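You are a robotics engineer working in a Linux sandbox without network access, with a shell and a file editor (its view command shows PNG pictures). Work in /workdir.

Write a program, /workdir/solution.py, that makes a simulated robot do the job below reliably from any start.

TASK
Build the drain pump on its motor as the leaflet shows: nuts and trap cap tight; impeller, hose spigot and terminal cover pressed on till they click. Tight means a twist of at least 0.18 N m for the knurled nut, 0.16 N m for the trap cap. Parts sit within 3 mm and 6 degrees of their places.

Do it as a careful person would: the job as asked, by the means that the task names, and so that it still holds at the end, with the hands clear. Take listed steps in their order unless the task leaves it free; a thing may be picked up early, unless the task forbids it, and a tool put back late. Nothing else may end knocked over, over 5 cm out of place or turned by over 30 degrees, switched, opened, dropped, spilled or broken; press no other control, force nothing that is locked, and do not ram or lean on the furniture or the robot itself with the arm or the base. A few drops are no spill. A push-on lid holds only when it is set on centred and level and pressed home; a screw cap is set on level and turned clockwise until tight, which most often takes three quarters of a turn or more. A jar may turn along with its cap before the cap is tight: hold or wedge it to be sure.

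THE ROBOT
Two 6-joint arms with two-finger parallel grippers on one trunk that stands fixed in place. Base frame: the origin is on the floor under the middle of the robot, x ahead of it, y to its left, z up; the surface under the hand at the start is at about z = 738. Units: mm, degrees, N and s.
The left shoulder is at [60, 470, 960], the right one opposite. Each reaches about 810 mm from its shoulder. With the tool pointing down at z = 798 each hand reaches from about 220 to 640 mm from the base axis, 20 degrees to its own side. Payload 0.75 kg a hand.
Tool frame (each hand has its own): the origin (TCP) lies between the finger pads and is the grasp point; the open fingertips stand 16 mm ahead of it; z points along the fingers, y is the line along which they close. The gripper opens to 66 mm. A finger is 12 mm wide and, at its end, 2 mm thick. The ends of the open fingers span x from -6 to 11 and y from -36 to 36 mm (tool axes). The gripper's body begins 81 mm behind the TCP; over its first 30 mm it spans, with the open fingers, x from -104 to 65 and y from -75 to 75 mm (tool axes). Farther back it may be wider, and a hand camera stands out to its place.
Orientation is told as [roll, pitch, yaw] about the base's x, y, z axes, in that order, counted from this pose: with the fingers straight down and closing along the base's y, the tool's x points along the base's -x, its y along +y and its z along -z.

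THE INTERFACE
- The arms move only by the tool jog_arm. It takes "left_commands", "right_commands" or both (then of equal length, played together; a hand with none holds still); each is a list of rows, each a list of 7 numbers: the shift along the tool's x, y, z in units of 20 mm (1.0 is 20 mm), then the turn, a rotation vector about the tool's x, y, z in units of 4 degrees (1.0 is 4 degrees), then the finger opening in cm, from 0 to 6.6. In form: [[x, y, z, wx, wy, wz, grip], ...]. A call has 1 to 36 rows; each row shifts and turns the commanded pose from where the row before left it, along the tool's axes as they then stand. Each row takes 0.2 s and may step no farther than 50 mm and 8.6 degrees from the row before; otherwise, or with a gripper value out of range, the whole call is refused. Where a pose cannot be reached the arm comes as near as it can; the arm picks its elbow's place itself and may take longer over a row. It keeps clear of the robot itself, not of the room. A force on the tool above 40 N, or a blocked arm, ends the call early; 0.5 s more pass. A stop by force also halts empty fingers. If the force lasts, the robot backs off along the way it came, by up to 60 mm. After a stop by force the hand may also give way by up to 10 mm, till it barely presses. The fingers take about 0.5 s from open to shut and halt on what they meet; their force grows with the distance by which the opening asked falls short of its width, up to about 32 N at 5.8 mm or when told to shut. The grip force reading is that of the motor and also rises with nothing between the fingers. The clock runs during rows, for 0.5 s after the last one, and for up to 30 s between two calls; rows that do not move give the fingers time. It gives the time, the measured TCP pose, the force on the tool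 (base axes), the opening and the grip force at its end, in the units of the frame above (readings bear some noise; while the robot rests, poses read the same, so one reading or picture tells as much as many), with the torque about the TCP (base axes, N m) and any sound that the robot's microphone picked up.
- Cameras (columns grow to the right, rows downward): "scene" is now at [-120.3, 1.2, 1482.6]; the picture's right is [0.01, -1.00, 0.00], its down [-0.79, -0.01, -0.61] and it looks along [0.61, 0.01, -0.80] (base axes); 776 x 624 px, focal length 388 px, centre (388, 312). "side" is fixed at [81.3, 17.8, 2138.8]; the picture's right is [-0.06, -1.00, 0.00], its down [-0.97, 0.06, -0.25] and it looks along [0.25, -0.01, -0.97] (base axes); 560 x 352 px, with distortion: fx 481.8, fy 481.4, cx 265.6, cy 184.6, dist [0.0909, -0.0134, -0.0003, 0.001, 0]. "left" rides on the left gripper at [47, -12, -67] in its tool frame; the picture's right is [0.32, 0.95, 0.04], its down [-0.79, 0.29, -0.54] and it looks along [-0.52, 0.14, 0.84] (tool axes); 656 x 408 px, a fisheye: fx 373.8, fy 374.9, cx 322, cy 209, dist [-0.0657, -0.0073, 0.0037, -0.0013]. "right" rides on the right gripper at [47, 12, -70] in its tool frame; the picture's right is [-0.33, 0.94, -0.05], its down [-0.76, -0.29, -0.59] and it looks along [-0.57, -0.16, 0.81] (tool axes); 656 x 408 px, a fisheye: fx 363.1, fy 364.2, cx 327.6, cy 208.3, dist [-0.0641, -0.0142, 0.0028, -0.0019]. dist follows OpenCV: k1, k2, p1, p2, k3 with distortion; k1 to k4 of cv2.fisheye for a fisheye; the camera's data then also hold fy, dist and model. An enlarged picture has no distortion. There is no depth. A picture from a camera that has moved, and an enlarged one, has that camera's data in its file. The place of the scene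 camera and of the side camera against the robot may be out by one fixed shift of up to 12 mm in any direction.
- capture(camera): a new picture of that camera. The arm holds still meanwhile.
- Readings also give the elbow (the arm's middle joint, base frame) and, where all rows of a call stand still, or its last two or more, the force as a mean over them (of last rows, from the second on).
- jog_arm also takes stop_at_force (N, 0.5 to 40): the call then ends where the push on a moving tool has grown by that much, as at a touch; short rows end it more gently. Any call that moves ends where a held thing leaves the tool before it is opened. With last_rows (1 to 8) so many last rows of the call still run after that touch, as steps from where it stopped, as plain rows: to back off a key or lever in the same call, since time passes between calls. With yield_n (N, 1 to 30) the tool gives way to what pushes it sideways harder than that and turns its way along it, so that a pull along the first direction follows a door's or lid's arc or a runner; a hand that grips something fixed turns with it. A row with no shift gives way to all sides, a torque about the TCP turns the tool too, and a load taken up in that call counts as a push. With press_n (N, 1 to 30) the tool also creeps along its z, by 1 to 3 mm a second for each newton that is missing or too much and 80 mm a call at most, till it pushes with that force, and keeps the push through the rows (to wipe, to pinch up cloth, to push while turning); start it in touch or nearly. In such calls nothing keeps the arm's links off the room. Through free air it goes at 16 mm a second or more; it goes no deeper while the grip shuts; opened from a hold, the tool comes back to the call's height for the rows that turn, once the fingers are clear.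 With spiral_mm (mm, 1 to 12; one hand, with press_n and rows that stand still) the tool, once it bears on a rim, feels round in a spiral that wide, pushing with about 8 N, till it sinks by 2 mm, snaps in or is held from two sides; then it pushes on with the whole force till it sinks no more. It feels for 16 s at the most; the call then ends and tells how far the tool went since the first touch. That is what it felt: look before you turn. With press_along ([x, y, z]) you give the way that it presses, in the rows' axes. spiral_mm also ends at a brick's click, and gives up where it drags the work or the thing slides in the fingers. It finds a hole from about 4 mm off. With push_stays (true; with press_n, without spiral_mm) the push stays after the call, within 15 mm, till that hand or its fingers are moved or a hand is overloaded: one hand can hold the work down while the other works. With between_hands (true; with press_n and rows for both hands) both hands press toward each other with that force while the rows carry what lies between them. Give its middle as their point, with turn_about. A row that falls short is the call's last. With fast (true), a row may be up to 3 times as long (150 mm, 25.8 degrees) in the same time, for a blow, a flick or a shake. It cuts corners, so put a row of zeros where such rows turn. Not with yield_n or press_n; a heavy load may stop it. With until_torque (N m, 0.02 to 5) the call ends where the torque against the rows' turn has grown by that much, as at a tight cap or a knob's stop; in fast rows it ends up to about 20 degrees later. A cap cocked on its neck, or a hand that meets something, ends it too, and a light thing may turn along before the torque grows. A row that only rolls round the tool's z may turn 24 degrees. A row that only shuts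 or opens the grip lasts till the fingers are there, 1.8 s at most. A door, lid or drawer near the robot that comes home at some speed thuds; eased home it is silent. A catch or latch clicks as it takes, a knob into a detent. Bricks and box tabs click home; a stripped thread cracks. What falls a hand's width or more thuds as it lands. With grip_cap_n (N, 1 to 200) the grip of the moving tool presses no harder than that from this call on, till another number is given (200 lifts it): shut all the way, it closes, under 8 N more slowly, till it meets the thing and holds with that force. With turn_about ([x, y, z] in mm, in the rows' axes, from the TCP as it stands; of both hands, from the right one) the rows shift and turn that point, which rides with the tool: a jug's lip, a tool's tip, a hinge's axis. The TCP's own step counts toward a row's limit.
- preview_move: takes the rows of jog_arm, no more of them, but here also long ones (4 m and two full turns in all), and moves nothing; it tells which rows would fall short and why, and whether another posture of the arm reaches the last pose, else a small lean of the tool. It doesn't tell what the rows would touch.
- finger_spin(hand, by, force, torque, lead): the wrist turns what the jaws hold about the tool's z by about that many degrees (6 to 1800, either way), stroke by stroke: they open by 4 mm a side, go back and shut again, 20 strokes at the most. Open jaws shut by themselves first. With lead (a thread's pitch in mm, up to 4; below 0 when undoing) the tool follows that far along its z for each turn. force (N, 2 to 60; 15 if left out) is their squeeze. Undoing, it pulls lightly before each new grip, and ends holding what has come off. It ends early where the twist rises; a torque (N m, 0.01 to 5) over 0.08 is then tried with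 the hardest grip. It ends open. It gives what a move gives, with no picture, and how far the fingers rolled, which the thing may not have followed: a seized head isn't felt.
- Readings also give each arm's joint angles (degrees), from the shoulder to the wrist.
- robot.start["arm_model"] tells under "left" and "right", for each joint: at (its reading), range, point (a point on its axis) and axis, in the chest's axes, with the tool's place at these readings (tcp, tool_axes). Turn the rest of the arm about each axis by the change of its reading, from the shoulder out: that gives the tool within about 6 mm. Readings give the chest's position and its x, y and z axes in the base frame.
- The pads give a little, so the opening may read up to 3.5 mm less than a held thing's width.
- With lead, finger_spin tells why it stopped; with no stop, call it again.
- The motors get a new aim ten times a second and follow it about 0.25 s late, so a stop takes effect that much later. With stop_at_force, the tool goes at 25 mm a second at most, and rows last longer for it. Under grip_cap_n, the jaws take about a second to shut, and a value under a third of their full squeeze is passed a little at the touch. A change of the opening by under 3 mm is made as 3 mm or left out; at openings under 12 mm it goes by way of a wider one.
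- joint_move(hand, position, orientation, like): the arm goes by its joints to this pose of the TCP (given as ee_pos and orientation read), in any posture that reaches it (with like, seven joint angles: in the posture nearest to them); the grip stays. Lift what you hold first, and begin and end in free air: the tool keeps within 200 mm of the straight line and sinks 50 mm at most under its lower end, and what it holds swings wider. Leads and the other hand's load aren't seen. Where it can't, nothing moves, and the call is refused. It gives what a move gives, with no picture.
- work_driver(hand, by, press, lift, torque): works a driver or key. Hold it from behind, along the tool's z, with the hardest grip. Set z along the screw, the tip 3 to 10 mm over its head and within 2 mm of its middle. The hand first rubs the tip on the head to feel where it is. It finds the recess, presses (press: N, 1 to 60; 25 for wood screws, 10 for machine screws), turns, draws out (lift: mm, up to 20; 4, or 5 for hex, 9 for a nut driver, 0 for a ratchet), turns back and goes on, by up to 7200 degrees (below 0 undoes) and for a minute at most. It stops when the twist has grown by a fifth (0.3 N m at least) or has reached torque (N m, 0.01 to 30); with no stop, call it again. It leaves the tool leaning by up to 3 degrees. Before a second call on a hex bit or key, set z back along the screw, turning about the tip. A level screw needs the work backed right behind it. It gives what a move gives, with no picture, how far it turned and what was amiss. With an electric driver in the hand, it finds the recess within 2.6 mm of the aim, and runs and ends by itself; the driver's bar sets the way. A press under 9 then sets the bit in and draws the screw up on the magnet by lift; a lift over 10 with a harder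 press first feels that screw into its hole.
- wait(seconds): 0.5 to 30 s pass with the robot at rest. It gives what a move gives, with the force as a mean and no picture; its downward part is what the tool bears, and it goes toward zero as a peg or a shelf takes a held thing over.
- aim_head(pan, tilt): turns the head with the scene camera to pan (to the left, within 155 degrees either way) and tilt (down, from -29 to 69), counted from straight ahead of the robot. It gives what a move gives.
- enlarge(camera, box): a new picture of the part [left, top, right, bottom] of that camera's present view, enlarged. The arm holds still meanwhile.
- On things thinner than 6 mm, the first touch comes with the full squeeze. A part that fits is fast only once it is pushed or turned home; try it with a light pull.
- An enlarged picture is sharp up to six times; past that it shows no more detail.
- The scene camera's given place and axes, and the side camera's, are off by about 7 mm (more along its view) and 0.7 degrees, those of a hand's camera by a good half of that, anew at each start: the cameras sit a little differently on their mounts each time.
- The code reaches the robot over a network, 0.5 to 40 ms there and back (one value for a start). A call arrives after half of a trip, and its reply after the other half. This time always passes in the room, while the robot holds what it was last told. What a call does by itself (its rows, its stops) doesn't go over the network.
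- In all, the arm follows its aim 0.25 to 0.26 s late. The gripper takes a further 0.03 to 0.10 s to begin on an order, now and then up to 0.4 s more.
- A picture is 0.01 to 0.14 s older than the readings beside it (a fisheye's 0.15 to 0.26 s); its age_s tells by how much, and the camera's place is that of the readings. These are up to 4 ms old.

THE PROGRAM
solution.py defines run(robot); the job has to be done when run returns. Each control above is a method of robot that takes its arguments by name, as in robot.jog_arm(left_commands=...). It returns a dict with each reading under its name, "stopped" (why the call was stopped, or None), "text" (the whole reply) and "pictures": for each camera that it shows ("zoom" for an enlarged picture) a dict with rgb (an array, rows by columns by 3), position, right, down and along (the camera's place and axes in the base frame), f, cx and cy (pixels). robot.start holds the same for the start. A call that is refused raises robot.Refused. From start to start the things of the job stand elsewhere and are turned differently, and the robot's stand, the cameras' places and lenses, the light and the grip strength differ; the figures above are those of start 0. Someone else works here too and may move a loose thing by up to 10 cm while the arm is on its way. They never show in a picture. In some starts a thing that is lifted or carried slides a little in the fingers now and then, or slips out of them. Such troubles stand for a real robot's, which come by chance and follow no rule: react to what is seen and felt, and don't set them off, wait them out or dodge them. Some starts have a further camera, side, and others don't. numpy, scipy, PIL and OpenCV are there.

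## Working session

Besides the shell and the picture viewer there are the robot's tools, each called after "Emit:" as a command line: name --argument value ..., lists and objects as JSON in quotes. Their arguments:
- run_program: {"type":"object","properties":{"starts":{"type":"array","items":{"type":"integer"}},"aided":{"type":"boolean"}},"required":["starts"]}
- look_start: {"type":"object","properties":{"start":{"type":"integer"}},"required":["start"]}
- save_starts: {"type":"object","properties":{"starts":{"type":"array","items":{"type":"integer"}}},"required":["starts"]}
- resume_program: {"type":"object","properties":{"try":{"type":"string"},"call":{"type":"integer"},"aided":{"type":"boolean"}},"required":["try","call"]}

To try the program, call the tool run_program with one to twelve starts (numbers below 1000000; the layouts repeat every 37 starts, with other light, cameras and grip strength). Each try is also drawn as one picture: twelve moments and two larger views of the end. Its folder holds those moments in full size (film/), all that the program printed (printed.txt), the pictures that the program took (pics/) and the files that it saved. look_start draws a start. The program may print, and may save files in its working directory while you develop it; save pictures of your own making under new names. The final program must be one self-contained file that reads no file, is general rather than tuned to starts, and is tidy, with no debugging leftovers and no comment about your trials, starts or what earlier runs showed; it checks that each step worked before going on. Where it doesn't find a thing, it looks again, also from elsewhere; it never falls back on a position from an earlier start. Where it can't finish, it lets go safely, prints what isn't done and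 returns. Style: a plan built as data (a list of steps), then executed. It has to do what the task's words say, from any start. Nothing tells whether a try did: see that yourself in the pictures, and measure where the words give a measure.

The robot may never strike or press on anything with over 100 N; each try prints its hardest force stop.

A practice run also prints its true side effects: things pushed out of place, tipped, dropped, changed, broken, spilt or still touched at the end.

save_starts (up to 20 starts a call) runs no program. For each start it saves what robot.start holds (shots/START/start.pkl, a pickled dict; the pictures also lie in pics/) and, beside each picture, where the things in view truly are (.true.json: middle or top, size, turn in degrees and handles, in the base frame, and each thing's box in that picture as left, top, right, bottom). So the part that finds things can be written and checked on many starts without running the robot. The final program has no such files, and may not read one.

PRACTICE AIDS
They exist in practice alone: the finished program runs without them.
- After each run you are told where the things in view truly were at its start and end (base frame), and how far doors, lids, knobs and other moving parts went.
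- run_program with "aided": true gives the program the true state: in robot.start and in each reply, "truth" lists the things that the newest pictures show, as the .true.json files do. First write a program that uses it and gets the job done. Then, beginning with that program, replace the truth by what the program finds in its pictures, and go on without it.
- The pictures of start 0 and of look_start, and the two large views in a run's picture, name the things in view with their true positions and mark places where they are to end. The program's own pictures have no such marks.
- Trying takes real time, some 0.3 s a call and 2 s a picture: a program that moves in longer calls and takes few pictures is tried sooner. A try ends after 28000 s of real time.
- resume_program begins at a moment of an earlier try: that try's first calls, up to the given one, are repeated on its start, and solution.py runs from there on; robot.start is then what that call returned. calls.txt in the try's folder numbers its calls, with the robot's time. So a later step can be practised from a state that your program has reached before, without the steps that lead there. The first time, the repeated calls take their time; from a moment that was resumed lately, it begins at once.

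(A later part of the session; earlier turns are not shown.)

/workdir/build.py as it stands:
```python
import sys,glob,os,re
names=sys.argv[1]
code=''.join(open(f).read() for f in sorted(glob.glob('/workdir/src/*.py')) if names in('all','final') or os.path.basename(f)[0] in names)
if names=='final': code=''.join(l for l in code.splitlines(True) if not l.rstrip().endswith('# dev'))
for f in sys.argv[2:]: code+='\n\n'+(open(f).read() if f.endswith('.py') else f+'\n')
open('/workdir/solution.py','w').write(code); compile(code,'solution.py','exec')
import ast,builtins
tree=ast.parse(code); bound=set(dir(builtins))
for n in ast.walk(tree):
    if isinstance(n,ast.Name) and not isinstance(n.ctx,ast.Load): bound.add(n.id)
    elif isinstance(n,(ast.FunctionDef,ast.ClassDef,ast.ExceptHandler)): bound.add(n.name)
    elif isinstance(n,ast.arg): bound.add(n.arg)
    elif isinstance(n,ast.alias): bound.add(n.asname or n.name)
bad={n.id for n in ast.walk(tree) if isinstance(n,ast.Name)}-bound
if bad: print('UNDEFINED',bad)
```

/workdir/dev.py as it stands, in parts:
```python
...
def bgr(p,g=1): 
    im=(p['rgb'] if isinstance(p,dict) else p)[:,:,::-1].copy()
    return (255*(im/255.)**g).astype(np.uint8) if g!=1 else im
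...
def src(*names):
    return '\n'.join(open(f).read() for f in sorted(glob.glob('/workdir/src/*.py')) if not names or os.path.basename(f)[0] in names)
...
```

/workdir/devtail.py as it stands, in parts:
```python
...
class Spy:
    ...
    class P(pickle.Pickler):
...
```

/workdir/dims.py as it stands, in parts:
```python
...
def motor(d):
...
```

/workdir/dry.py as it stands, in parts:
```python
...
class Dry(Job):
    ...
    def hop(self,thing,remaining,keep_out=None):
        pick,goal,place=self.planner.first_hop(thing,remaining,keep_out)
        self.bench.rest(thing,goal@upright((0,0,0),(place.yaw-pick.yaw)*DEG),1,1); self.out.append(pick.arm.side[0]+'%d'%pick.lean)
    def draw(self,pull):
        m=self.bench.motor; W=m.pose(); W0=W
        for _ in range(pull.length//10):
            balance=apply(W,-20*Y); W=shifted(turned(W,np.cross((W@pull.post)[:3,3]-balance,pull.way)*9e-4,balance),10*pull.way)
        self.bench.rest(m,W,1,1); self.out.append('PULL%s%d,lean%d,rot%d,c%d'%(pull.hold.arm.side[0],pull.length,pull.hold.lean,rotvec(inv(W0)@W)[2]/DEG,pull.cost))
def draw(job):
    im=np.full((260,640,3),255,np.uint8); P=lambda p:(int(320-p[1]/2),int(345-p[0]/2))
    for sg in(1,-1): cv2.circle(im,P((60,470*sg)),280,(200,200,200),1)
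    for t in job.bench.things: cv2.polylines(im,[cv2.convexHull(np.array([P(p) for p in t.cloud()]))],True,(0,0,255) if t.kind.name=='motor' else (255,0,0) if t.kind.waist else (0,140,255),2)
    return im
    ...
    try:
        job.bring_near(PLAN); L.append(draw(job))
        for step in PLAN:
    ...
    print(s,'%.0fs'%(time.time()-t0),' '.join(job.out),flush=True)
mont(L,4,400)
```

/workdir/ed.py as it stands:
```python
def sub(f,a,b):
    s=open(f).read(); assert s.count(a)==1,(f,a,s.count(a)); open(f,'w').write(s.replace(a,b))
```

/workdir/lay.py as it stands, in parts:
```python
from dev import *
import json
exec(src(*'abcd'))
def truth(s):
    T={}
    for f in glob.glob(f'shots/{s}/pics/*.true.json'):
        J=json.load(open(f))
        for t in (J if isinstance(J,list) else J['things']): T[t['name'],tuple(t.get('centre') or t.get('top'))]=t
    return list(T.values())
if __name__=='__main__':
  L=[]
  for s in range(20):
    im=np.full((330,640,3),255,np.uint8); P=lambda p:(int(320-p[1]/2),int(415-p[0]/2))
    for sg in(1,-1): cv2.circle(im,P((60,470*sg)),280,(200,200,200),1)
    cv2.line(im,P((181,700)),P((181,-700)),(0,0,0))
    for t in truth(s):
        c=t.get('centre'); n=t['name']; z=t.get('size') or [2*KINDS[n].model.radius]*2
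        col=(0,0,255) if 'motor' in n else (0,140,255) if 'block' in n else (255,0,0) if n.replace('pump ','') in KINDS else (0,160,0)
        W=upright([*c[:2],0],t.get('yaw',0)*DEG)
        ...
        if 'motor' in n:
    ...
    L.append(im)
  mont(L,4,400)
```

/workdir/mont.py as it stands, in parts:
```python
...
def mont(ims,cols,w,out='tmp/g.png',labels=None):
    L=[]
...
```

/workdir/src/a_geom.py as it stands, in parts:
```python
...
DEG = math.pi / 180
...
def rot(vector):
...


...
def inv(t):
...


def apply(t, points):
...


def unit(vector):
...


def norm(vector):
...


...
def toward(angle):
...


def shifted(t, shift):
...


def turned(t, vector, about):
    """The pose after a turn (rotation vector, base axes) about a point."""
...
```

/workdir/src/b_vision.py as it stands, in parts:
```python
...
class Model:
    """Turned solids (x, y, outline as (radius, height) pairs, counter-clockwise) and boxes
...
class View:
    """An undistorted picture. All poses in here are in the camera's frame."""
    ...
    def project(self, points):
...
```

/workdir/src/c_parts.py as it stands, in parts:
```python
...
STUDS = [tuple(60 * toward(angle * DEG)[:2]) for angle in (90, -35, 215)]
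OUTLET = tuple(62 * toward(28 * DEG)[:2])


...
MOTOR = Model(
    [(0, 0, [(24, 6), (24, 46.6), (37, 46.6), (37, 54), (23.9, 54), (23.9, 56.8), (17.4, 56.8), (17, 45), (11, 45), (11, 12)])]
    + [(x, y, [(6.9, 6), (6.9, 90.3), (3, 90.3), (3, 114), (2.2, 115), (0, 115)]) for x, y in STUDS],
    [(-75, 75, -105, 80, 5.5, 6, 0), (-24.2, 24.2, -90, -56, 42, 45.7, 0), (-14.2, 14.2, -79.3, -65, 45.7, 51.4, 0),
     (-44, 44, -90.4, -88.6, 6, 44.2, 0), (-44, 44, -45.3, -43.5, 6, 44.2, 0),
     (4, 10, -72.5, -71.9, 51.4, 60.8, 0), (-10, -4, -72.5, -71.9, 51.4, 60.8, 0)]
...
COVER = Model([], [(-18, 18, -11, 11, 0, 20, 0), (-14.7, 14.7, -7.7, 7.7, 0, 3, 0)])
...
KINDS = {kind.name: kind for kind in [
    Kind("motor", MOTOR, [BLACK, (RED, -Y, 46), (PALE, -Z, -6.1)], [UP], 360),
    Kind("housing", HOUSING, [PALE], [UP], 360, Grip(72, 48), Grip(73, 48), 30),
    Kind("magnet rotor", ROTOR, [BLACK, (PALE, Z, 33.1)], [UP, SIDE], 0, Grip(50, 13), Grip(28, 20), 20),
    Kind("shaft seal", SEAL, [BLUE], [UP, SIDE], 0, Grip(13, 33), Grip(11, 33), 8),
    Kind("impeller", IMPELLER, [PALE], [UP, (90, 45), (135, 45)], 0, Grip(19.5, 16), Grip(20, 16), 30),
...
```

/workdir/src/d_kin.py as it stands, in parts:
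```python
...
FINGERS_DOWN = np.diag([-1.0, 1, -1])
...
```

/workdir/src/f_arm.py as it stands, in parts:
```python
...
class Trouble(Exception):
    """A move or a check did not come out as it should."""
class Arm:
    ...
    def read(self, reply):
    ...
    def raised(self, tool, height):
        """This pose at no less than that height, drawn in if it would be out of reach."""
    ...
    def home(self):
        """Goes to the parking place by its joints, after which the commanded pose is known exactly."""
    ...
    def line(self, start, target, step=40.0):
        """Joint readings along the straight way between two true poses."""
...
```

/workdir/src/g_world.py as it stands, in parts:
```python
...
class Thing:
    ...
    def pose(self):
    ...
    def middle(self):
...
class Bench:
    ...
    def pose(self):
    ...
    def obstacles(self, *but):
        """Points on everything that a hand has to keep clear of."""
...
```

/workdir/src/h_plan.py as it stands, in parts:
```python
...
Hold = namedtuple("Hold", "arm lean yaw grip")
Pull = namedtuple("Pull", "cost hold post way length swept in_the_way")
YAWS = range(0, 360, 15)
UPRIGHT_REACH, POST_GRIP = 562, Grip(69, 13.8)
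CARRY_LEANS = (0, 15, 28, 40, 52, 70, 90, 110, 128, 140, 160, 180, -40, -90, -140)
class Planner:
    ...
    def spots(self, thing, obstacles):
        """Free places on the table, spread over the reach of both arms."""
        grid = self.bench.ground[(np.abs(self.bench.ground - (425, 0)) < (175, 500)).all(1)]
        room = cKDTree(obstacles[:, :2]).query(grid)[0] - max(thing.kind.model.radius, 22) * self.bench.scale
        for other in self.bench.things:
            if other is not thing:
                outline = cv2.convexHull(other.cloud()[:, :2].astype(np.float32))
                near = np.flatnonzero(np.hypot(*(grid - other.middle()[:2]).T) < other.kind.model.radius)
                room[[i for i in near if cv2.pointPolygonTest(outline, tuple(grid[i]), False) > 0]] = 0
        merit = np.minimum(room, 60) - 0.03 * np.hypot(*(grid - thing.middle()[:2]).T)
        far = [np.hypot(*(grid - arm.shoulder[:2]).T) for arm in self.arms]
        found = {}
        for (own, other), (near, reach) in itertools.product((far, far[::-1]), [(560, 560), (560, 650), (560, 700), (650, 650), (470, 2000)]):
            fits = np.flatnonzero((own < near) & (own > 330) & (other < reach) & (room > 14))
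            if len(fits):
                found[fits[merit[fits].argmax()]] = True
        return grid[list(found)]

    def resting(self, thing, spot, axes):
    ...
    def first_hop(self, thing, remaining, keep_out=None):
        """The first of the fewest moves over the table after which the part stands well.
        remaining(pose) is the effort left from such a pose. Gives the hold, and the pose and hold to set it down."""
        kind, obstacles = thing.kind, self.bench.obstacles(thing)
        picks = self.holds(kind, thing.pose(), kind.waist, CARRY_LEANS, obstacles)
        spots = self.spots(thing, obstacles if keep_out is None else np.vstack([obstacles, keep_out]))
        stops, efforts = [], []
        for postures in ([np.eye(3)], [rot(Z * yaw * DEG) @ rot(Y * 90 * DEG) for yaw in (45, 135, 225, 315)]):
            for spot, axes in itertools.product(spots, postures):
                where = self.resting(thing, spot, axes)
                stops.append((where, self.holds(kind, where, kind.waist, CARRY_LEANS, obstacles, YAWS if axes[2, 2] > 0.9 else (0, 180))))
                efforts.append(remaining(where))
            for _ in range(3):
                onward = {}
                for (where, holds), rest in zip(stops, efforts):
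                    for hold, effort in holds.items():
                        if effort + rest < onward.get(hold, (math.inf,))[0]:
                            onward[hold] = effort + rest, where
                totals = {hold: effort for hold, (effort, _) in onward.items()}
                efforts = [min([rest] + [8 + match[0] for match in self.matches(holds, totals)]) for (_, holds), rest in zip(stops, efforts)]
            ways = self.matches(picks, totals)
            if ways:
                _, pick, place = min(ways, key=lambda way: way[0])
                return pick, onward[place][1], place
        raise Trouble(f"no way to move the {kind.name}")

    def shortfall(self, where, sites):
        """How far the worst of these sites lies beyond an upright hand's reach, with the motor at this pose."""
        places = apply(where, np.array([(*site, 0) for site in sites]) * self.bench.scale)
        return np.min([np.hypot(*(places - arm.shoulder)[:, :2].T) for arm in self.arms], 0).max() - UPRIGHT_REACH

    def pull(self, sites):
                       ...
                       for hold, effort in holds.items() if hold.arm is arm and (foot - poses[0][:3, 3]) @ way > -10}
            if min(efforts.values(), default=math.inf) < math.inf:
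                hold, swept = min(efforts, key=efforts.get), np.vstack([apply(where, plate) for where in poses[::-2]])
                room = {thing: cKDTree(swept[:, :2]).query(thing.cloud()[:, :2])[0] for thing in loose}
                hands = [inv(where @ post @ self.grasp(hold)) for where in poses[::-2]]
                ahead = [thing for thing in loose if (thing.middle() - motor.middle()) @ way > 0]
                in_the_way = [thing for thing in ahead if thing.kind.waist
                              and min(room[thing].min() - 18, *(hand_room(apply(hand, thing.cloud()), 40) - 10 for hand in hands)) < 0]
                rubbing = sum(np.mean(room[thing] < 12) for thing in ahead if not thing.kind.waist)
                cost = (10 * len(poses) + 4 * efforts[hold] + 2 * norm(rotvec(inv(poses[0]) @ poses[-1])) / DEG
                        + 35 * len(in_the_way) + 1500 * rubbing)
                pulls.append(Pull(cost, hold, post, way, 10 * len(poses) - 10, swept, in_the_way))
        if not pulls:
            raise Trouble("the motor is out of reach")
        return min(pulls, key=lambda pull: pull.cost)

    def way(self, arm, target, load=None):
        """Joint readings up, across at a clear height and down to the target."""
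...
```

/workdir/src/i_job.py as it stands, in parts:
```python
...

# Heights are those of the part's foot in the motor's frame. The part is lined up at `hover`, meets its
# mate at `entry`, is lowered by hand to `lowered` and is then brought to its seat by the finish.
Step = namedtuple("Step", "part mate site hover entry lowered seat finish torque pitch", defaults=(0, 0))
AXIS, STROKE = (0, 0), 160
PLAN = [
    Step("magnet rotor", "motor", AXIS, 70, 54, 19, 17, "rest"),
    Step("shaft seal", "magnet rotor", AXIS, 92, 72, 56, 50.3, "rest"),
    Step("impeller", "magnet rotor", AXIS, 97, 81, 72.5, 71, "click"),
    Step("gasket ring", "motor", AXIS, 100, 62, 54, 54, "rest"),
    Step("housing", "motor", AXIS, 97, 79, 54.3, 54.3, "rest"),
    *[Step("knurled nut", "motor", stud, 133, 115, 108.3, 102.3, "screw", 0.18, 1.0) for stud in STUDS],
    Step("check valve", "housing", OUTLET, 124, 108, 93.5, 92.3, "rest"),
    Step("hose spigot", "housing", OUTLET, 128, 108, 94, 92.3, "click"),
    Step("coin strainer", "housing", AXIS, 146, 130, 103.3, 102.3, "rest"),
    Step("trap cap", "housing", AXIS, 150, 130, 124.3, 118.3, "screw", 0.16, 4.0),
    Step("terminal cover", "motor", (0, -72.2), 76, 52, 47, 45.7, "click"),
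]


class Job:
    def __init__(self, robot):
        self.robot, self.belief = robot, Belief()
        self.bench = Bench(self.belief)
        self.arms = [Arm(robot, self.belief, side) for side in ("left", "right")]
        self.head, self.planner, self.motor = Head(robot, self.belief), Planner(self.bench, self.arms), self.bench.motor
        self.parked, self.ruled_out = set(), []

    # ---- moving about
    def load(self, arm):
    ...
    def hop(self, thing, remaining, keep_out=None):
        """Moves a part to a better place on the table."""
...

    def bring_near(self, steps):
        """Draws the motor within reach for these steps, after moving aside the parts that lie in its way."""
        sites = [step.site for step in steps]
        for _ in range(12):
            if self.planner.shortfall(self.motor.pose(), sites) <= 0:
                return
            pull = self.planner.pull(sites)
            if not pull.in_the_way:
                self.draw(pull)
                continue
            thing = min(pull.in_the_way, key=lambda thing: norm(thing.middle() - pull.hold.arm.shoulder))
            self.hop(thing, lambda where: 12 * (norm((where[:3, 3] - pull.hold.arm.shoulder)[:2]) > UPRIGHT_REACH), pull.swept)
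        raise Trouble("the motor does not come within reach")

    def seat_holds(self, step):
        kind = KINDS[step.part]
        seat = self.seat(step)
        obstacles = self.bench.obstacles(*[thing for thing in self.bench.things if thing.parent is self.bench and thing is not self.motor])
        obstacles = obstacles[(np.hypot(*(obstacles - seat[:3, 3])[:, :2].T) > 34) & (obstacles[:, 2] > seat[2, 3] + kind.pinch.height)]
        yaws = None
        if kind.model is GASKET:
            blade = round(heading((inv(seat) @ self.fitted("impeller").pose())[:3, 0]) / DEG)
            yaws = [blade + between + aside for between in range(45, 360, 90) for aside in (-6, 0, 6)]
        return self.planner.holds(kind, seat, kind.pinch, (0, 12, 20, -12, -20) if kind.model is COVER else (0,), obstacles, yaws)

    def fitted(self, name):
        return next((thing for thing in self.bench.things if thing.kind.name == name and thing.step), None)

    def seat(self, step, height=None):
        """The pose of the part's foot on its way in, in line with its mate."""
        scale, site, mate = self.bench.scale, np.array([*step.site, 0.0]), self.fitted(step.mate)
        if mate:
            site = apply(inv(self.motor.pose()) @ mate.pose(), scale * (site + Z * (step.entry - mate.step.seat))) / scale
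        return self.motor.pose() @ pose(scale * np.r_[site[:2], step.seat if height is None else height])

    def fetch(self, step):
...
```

View /workdir/tmp/g.png

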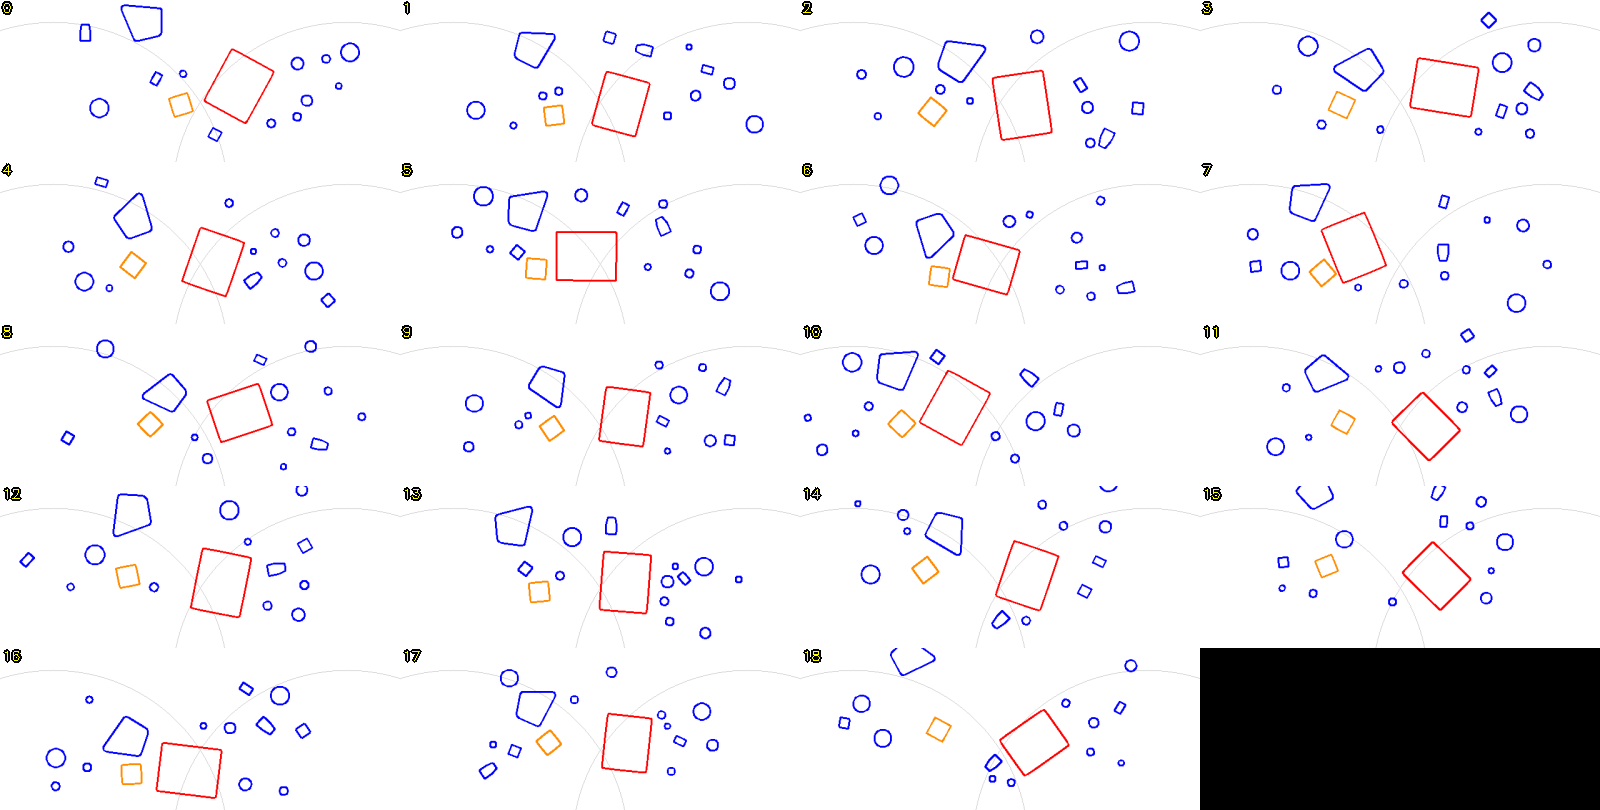

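```bash
cd /workdir && python - <<'E'
from ed import sub
f='src/h_plan.py'
sub(f,'''"""Free places on the table, spread over the reach of both arms."""''','''"""Free places on the table: the roomiest in each zone of the arms' reach, and many more."""''')
sub(f,'''        return grid[list(found)]
''','''        more = []
        for i in np.argsort(np.maximum(*far) - 4 * np.minimum(room, 35)):
            if room[i] > 8 and len(more) < 45 and np.hypot(*(grid[more] - grid[i]).T).min(initial=99) > 40:
                more.append(i)
        return grid[list(found)], grid[more]
''')
sub(f,'''        spots = self.spots(thing, obstacles if keep_out is None else np.vstack([obstacles, keep_out]))
        stops, efforts = [], []
        for postures in ([np.eye(3)], [rot(Z * yaw * DEG) @ rot(Y * 90 * DEG) for yaw in (45, 135, 225, 315)]):
''','''        best, more = self.spots(thing, obstacles if keep_out is None else np.vstack([obstacles, keep_out]))
        lying = [rot(Z * yaw * DEG) @ rot(Y * 90 * DEG) for yaw in (45, 135, 225, 315) if thing.pose()[2, 2] < 0.9]
        stops, efforts = [], []
        for spots, postures in ((best, [np.eye(3)]), (more, [np.eye(3)]), (best, lying)) if picks else ():
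''')
sub(f,'''        places = apply(where, np.array([(*site, 0) for site in sites]) * self.bench.scale)
        return np.min([np.hypot(*(places - arm.shoulder)[:, :2].T) for arm in self.arms], 0).max() - UPRIGHT_REACH
''','''        def distance(arm, site):
            out = (apply(where, np.array([*site, 0]) * self.bench.scale) - arm.shoulder)[:2]
            # the wrist cannot turn its camera straight outward, so the hand has to lean out over a cover on the far side
            return norm(out) + 62 * (site == TERMINALS and unit(out) @ where[:2, 1] < -0.91)

        return max(min(distance(arm, site) for arm in self.arms) for site in set(sites)) - UPRIGHT_REACH
''')
sub(f,'''                rubbing = sum(np.mean(room[thing] < 12) for thing in ahead if not thing.kind.waist)
''','''                rubbing = sum(np.mean(room[thing] < 12) ** 0.5 for thing in ahead if not thing.kind.waist)
''')
sub(f,'''+ 35 * len(in_the_way) + 1500 * rubbing)
                pulls.append(Pull(cost, hold, post, way, 10 * len(poses) - 10, swept, in_the_way))
''','''+ sum(20 + 1.2 * thing.kind.model.radius for thing in in_the_way) + 1500 * rubbing)
                pulls.append(Pull(cost, hold, post, poses, swept, in_the_way))
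''')
sub(f,'"cost hold post way length swept in_the_way"','"cost hold post poses swept in_the_way"')
sub('src/c_parts.py','''OUTLET = tuple(62 * toward(28 * DEG)[:2])
''','''AXIS, OUTLET, TERMINALS = (0, 0), tuple(62 * toward(28 * DEG)[:2]), (0, -72.2)
''')
f='src/i_job.py'
sub(f,'AXIS, STROKE = (0, 0), 160','STROKE = 160')
sub(f,'"motor", (0, -72.2), 76','"motor", TERMINALS, 76')
s=open(f).read()
i=s.index('    def bring_near'); j=s.index('    def seat_holds')
s=s[:i]+'''    def bring_near(self, steps):
        """Draws the motor within reach for these steps, after moving aside the parts that lie in its way."""
        sites = [step.site for step in steps]
        for _ in range(12):
            if self.planner.shortfall(self.motor.pose(), sites) <= 0:
                return
            pull = self.planner.pull(sites)
            if pull.in_the_way:
                self.set_aside(min(pull.in_the_way, key=lambda thing: norm(thing.middle() - pull.hold.arm.shoulder)), pull.poses[-1], pull.swept)
            else:
                self.draw(pull)
        raise Trouble("the motor does not come within reach")

    def set_aside(self, thing, motor_pose, swept=()):
        """Moves a part well clear of where the pump is built, if possible within the nearer hand's upright reach."""
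        shoulder = min((arm.shoulder for arm in self.arms), key=lambda shoulder: norm(shoulder - motor_pose[:3, 3]))
        ring = [motor_pose[:3, 3] + radius * toward(angle) for radius in (90, 135) for angle in np.arange(0, 6.3, 0.15)]
        self.hop(thing, lambda where: 12 * (norm((where[:3, 3] - shoulder)[:2]) > UPRIGHT_REACH), np.array([*ring, *swept]))

    def make_room(self, steps):
        """Moves the parts that the growing pump would shield from the hands."""
        pump, shielded = [], []
        for step in steps:
            kind = KINDS[step.part]
            for thing in self.bench.things:
                if thing.kind is kind and thing.loose and pump and norm(thing.middle() - self.motor.middle()) < 230:
                    holds = self.planner.holds(kind, thing.pose(), kind.waist, CARRY_LEANS, np.vstack([self.bench.obstacles(thing), *pump]))
                    if min(holds.values(), default=math.inf) > 7:
                        shielded.append(thing)
            if step.seat + kind.model.height > MOTOR.height:
                pump.append(apply(self.seat(step), kind.model.cloud * self.bench.scale))
        for thing in dict.fromkeys(shielded):
            self.set_aside(thing, self.motor.pose())

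'''+s[j:]
open(f,'w').write(s)
sub(f,'''        return self.planner.holds(kind, seat, kind.pinch, (0, 12, 20, -12, -20) if kind.model is COVER else (0,), obstacles, yaws)
''','''        return self.planner.holds(kind, seat, kind.pinch, step.leans, obstacles, yaws)
''')
s=open(f).read()
i=s.index('# Heights are those'); j=s.index('class Job')
s=s[:i]+'''# Heights are those of the part's foot in the motor's frame. The part is lined up at `hover`, meets its
# mate at `entry`, is lowered by hand to `lowered` and is then brought to its seat by the finish.
# leans: the angles to the part's axis at which the hand may hold it.
Step = namedtuple("Step", "part mate site hover entry lowered seat leans finish torque pitch", defaults=(None, 0, 0))
PLAN = [
    Step("magnet rotor", "motor", AXIS, 70, 54, 19, 17, (0, 15, 28), None),
    Step("shaft seal", "magnet rotor", AXIS, 92, 72, 56, 50.3, (0, 15, 28), None),
    Step("impeller", "magnet rotor", AXIS, 97, 81, 72.5, 71, (0,), "click"),
    Step("gasket ring", "motor", AXIS, 100, 62, 54, 54, (0,), None),
    Step("housing", "motor", AXIS, 97, 79, 54.3, 54.3, (0, 15, 28, 40, 50), None),
    *[Step("knurled nut", "motor", stud, 133, 115, 108.3, 102.3, (0,), "screw", 0.18, 1.0) for stud in STUDS],
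    Step("check valve", "housing", OUTLET, 124, 108, 93.5, 92.3, (0, 15, 28), None),
    Step("hose spigot", "housing", OUTLET, 128, 108, 94, 92.3, (0,), "click"),
    Step("coin strainer", "housing", AXIS, 146, 130, 103.3, 102.3, (0, 15, 28), None),
    Step("trap cap", "housing", AXIS, 150, 130, 124.3, 118.3, (0,), "screw", 0.16, 4.0),
    Step("terminal cover", "motor", TERMINALS, 76, 52, 47, 45.7, (0, 12, 20, -12, -20), "click"),
]
STROKE = 160


'''+s[j:]
open(f,'w').write(s)
sub('dry.py','''        m=self.bench.motor; W=m.pose(); W0=W
        for _ in range(pull.length//10):
            balance=apply(W,-20*Y); W=shifted(turned(W,np.cross((W@pull.post)[:3,3]-balance,pull.way)*9e-4,balance),10*pull.way)
''','''        m=self.bench.motor; W0=m.pose(); W=pull.poses[-1]
''')
sub('dry.py','pull.length,','len(pull.poses)*10-10,')
sub('dry.py','job.bring_near(PLAN);','job.bring_near(PLAN); job.make_room(PLAN);')
E
export OMP_NUM_THREADS=1 OPENBLAS_NUM_THREADS=1; time python dry.py
```

```text
0 7s r0 r0 r0 r0 r0 PULLr120,lean15,rot-25,c200 |rot R28 |sea R |imp R |rin l0 R |hou l28 L40 |nut R |nut R |nut R |val R |spi l90 l52 R |str R |cap R |cov l15 R12
1 6s r0 PULLr80,lean0,rot-15,c137 |rot L15 |sea R |imp r40 R |rin L |hou L15 |nut R |nut l15 R |nut l15 R |val R |spi r90 r52 R |str R |cap R |cov R-20
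2 4s PULLr30,lean0,rot11,c79 |rot L15 |sea R |imp R |rin L |hou L15 |nut R |nut L |nut l0 r15 R |val L |spi r-90 r52 R |str R15 |cap R |cov R-12
3 3s PULLr30,lean0,rot5,c67 |rot R |sea R |imp r15 R |rin l0 R |hou l0 R |nut r15 R |nut l0 R |nut l0 R |val R |spi r52 R |str R |cap R |cov R20
4 3s r15 r0 PULLr80,lean0,rot0,c106 |rot L15 |sea L15 |imp r-40 R |rin l0 r15 R |hou L28 |nut R |nut R |nut r28 R |val R15 |spi r-40 R |str R |cap R |cov L20
5 11s PULLl30,lean0,rot-5,c66 |rot L |sea L |imp L |rin L |hou L |nut R |nut r28 L |nut r28 L |val R |spi r90 r52 R |str L28 |cap r-40 L |cov r28 r-40 r-40 r-40 r-40 r-40 !!the terminal cover could not be brought within reach
6 13s PULLl40,lean0,rot-4,c76 |rot R15 |sea R15 |imp L |rin l15 R |hou L |nut R |nut !!no way to move the knurled nut |nut !!no way to move the knurled nut |val R |spi r-40 R |str R15 |cap L |cov r0 L12
7 4s PULLl100,lean0,rot6,c369 |rot L |sea L |imp L |rin L |hou L |nut L |nut r0 L |nut r0 L |val r0 L |spi r52 L |str r0 L |cap r-40 L |cov r15 L20
8 2s r0 PULLr70,lean0,rot4,c105 |rot R |sea R |imp l0 R |rin l0 R |hou l0 R |nut R |nut R |nut R |val R |spi r52 R |str R15 |cap R |cov R12
9 3s r0 r0 PULLr50,lean0,rot-4,c86 r15 |rot L28 |sea L28 |imp R |rin l0 R |hou L28 |nut R |nut r15 R |nut l15 R |val R |spi r52 R |str R |cap R |cov R12
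10 7s l0 l0 l0 PULLl110,lean15,rot26,c191 |rot L |sea L |imp l15 L |rin L |hou L |nut L |nut L |nut L |val L |spi r110 r-40 L |str r0 L |cap r0 L |cov r0 L12
11 4s l0 l0 l0 PULLl150,lean15,rot-26,c232 |rot L |sea L |imp r0 L |rin L |hou L |nut L |nut L |nut r0 L |val r0 L |spi r-40 L |str L28 |cap r0 L |cov R20
12 6s PULLr140,lean0,rot10,c190 |rot L28 |sea R15 |imp r28 R |rin l0 R |hou L28 |nut R |nut r40 R |nut l0 R |val L15 |spi r-90 r52 R |str l40 R |cap R |cov R-20
13 3s r0 r0 PULLr140,lean15,rot-11,c192 |rot L15 |sea r28 R |imp R |rin l0 R |hou L28 |nut R |nut R |nut L |val R28 |spi r52 R |str R |cap r40 R |cov L20
14 1s r0 PULLr60,lean0,rot-6,c99 !!no way to move the hose spigot
15 6s r90 r15 PULLr140,lean15,rot-6,c184 |rot L28 |sea l0 R |imp R |rin l0 R |hou L28 |nut R |nut R |nut r40 R |val l15 R15 |spi r52 R |str R |cap r28 R |cov R20
16 4s r0 r0 r0 PULLr280,lean28,rot7,c335 |rot l0 R |sea R15 |imp l0 R |rin l0 R |hou L40 |nut R |nut R |nut l0 R |val R |spi !!no way to move the hose spigot |str R |cap R |cov r28 R-20
17 3s |rot L |sea R |imp R |rin L |hou L |nut L |nut R |nut l-40 L |val R15 |spi r52 R |str R |cap R |cov r52 r52 L12
18 3s r0 r0 PULLr70,lean0,rot-7,c111 |rot L28 |sea !!no way to move the shaft seal |imp l0 R |rin l0 R |hou L28 |nut R |nut R |nut l15 R |val R15 |spi l52 R |str R |cap R |cov R-20
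19 6s r0 r0 r0 r15 r110 PULLr250,lean40,rot-8,c318 |rot R |sea R |imp l0 R |rin l0 r15 R |hou L28 |nut R |nut R |nut R |val R |spi r52 R |str R15 |cap l0 R |cov R-20
real	1m39.017s
user	1m38.654s
sys	0m0.166s
```

```bash
cd /workdir && python - <<'E'
from ed import sub
sub('dry.py','''        pick,goal,place=self.planner.first_hop(thing,remaining,keep_out)
''','''        try: pick,goal,place=self.planner.first_hop(thing,remaining,keep_out)
        except Trouble:
            im=draw(self); P=lambda p:(int(320-p[1]/2),int(345-p[0]/2)); ob=self.bench.obstacles(thing)
            cv2.circle(im,P(thing.middle()),6,(0,0,0),-1)
            for p in np.vstack(self.planner.spots(thing,ob)):
                H=self.planner.holds(thing.kind,self.planner.resting(thing,p,np.eye(3)),thing.kind.waist,CARRY_LEANS,ob)
                cv2.circle(im,P(p),2,[(99,99,99),(255,0,255),(0,160,0)][len({h.arm for h in H})],-1)
            F.append(im); self.out.append('picks%d'%len(self.planner.holds(thing.kind,thing.pose(),thing.kind.waist,CARRY_LEANS,ob))); raise
''')
sub('dry.py','L=[]\n','L=[];F=[]\n')
sub('dry.py','mont(L,4,400)','mont(F,3,500) if F else mont(L,4,400)')
E
export OMP_NUM_THREADS=1 OPENBLAS_NUM_THREADS=1; time python dry.py 6 14 16 18; python -c "
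import pickle
for j in range(7): print(pickle.load(open('/workdir/shots/0/start.pkl','rb'))['arm_model']['left']['range'][j],end=' ')"
```

```text
6 19s PULLl40,lean0,rot-4,c76 |rot R15 |sea R15 |imp L |rin l15 R |hou L |nut R |nut picks59 !!no way to move the knurled nut |nut picks59 !!no way to move the knurled nut |val R |spi r-40 R |str R15 |cap L |cov r0 L12
14 4s r0 PULLr60,lean0,rot-6,c99 picks0 !!no way to move the hose spigot
16 7s r0 r0 r0 PULLr280,lean28,rot7,c335 |rot l0 R |sea R15 |imp l0 R |rin l0 R |hou L40 |nut R |nut R |nut l0 R |val R |spi picks0 !!no way to move the hose spigot |str R |cap R |cov r28 R-20
18 6s r0 r0 PULLr70,lean0,rot-7,c111 |rot L28 |sea picks0 !!no way to move the shaft seal |imp l0 R |rin l0 R |hou L28 |nut R |nut R |nut l15 R |val R15 |spi l52 R |str R |cap R |cov R-20
[-175.0, 175.0] [-104.0, 70.0] [0.0, 0.0] [2.0, 178.0] [-175.0, 175.0] [-105.0, 126.0] [-175.0, 175.0] 
real	0m35.175s
user	0m34.751s
sys	0m0.111s
```

View /workdir/tmp/g.png

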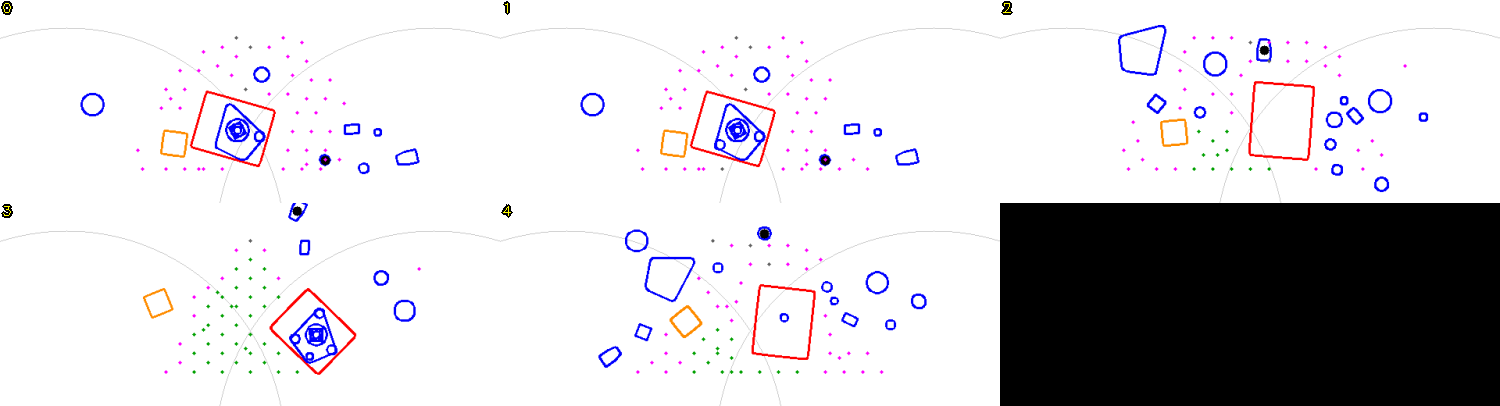

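```bash
cd /workdir && ls runs/0{09,10,11,12}*/data.pkl; cat > t9.py <<'E'
from dev import *
exec(src(*'abcdef'))
L=[]
boxes=[(-22,32,-75,75,-110,-81),(-104,65,-30,30,-125,-81),(25,65,-35,35,-90,-62)]
def draw(im,v,tool,k=1):
    for b,c in zip(boxes,[(0,255,0),(255,0,255),(0,255,255)]):
        for a,e in Model([],[(*b,0)]).lines:
            u=v.project(apply(inv(v.told)@tool,[a,e]))*k; cv2.line(im,tuple(u[0].astype(int)),tuple(u[1].astype(int)),c,1,cv2.LINE_AA)
for r,s in(('011',0),('012',1)):
  for d in load(s,r):
    if d['tag']=='side':
        v=View(d['pic']); im=bgr(v.rgb,.45); draw(im,v,d['tool']); L.append(im)
for s in (3,8):
  S=pickle.load(open(f'shots/{s}/start.pkl','rb')); v=View(S['pictures']['scene']); im=cv2.resize(bgr(v.rgb,.45),None,fx=4,fy=4,interpolation=cv2.INTER_CUBIC)
  T=pose(S['left_ee_pos'],Rotation.from_euler('xyz',S['left_orientation'],degrees=True).as_matrix()@FINGERS_DOWN); draw(im,v,T,4)
  u=(4*v.project(apply(inv(v.told)@T,(0,0,-100)))).astype(int); L.append(im[u[1]-312:u[1]+312,u[0]-388:u[0]+388])
mont(L,2,600)
E
python t9.py
```

```text
runs/010_start0/data.pkl
runs/011_start0/data.pklls: cannot access 'runs/009*/data.pkl': No such file or directory
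ls: cannot access 'runs/012*/data.pkl': No such file or directory
Traceback (most recent call last):
  File "/workdir/t9.py", line 11, in <module>
    if d['tag']=='side':
       ~^^^^^^^
TypeError: string indices must be integers, not 'str'
```

View /workdir/tmp/g.png

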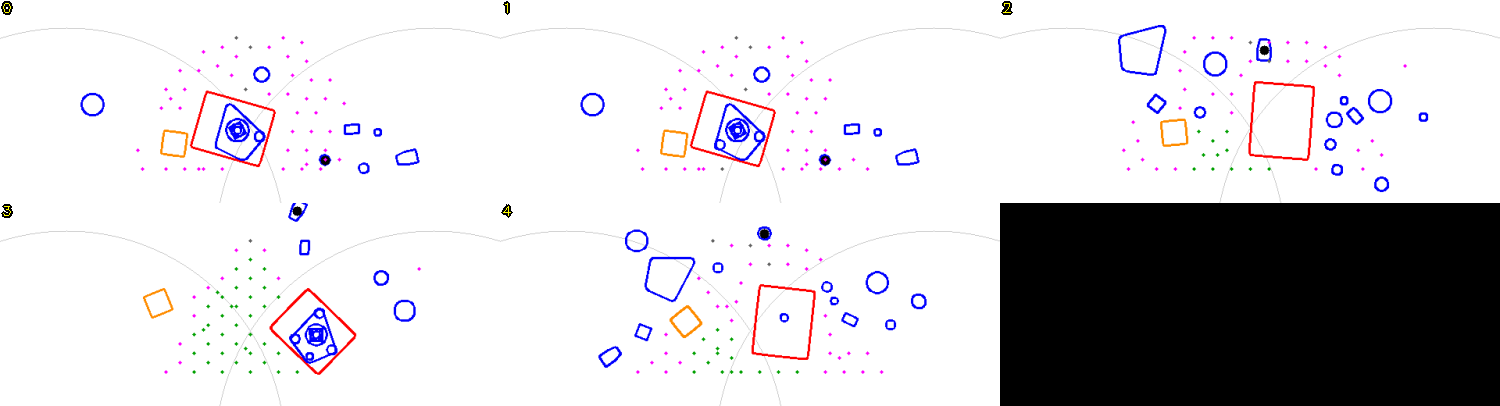

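```bash
cd /workdir && cat > exp6.py <<'E'
def run(robot):
    job=Job(robot); L,R=job.arms; L.home(); D=[]
    robot.aim_head(pan=0,tilt=40)
    for yaw,lean in ((90,40),(-90,40),(0,40),(160,40)):
        G=pose([430,-60,930],rot(Y*lean*DEG)@rot(Z*yaw*DEG)@FINGERS_DOWN); G=R.raised(G,0)
        try: R.read(robot.joint_move(hand='right',position=G[:3,3].tolist(),orientation=Rotation.from_matrix(G[:3,:3]@FINGERS_DOWN).as_euler('xyz',degrees=True).tolist()))
        except robot.Refused as e: print(e); continue
        R.read(robot.wait(seconds=.5)); v=View(robot.capture(camera='scene')['pictures']['scene']); u=v.project(apply(inv(v.told)@R.pose(),(0,0,-100)))
        D.append((robot.enlarge(camera='scene',box=[int(u[0]-124),int(u[1]-100),int(u[0]+124),int(u[1]+100)])['pictures']['zoom'],R.pose()))
    pickle.dump(D,open('data.pkl','wb'))
E
python build.py all devtail.py exp6.py "run=guarded(run)"
```

```text
(no output)
```

Emit:
run_program --starts '[0]' --aided true

```text
start 0: the program ran to its end; ended at 17 s after 18 calls; force stops 0; side effects: none; picture: runs/038_start0/film.png
truly, at the start (base frame, mm): pump motor middle [507.0, -54.0, 796.0], turned 87.0 degrees; magnet rotor middle [453.0, 54.0, 770.0], turned 55.0 degrees; shaft seal middle [367.0, -342.0, 746.0]; gasket ring middle [343.0, 322.0, 742.0]; pump housing middle [629.0, 175.0, 776.0], turned -157.0 degrees; check valve middle [437.0, -190.0, 751.0], turned 127.0 degrees; coin strainer middle [389.0, -230.0, 758.0], turned 20.0 degrees; impeller middle [314.0, -90.0, 749.0], turned 75.0 degrees; knurled nut middle [501.0, -404.0, 746.0], turned -140.0 degrees; knurled nut middle [351.0, -13.0, 746.0], turned 32.0 degrees; knurled nut middle [315.0, -311.0, 746.0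], turned -152.0 degrees; hose spigot middle [585.0, 367.0, 755.0], turned -65.0 degrees; trap cap middle [565.0, -214.0, 753.0], turned -40.0 degrees; terminal cover middle [437.0, 140.0, 748.0], turned -31.0 degrees; rotor block middle [353.0, 61.0, 748.0], turned -73.0 degrees
truly, at the end (base frame, mm): pump motor middle [507.0, -54.0, 796.0], turned 87.0 degrees; magnet rotor middle [453.0, 54.0, 770.0], turned 55.0 degrees; shaft seal middle [367.0, -342.0, 746.0]; gasket ring middle [343.0, 322.0, 742.0]; pump housing middle [629.0, 175.0, 776.0], turned -157.0 degrees; check valve middle [437.0, -190.0, 751.0], turned 127.0 degrees; coin strainer middle [389.0, -230.0, 758.0], turned 20.0 degrees; impeller middle [314.0, -90.0, 749.0], turned 75.0 degrees; knurled nut middle [501.0, -404.0, 746.0], turned -140.0 degrees; knurled nut middle [351.0, -13.0, 746.0], turned 32.0 degrees; knurled nut middle [315.0, -311.0, 746.0], turned -152.0 degrees; hose spigot middle [585.0, 367.0, 755.0], turned -65.0 degrees; trap cap middle [565.0, -214.0, 753.0], turned -40.0 degrees; terminal cover middle [437.0, 140.0, 748.0], turned -31.0 degrees; rotor block middle [353.0, 61.0, 748.0], turned -73.0 degrees; leaflet middle [797.0, -157.0, 864.0], turned -84.0 degrees
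```

```bash
cd /workdir && python - <<'E'
s=open('t9.py').read(); i=s.index('for r,s in')
exec(s[:i])
for p,T in pickle.load(open('runs/038_start0/data.pkl','rb')):
    v=View(p); im=bgr(v.rgb,.4); draw(im,v,T); L.append(im)
mont(L,2,640)
E
```

```text
(no output)
```

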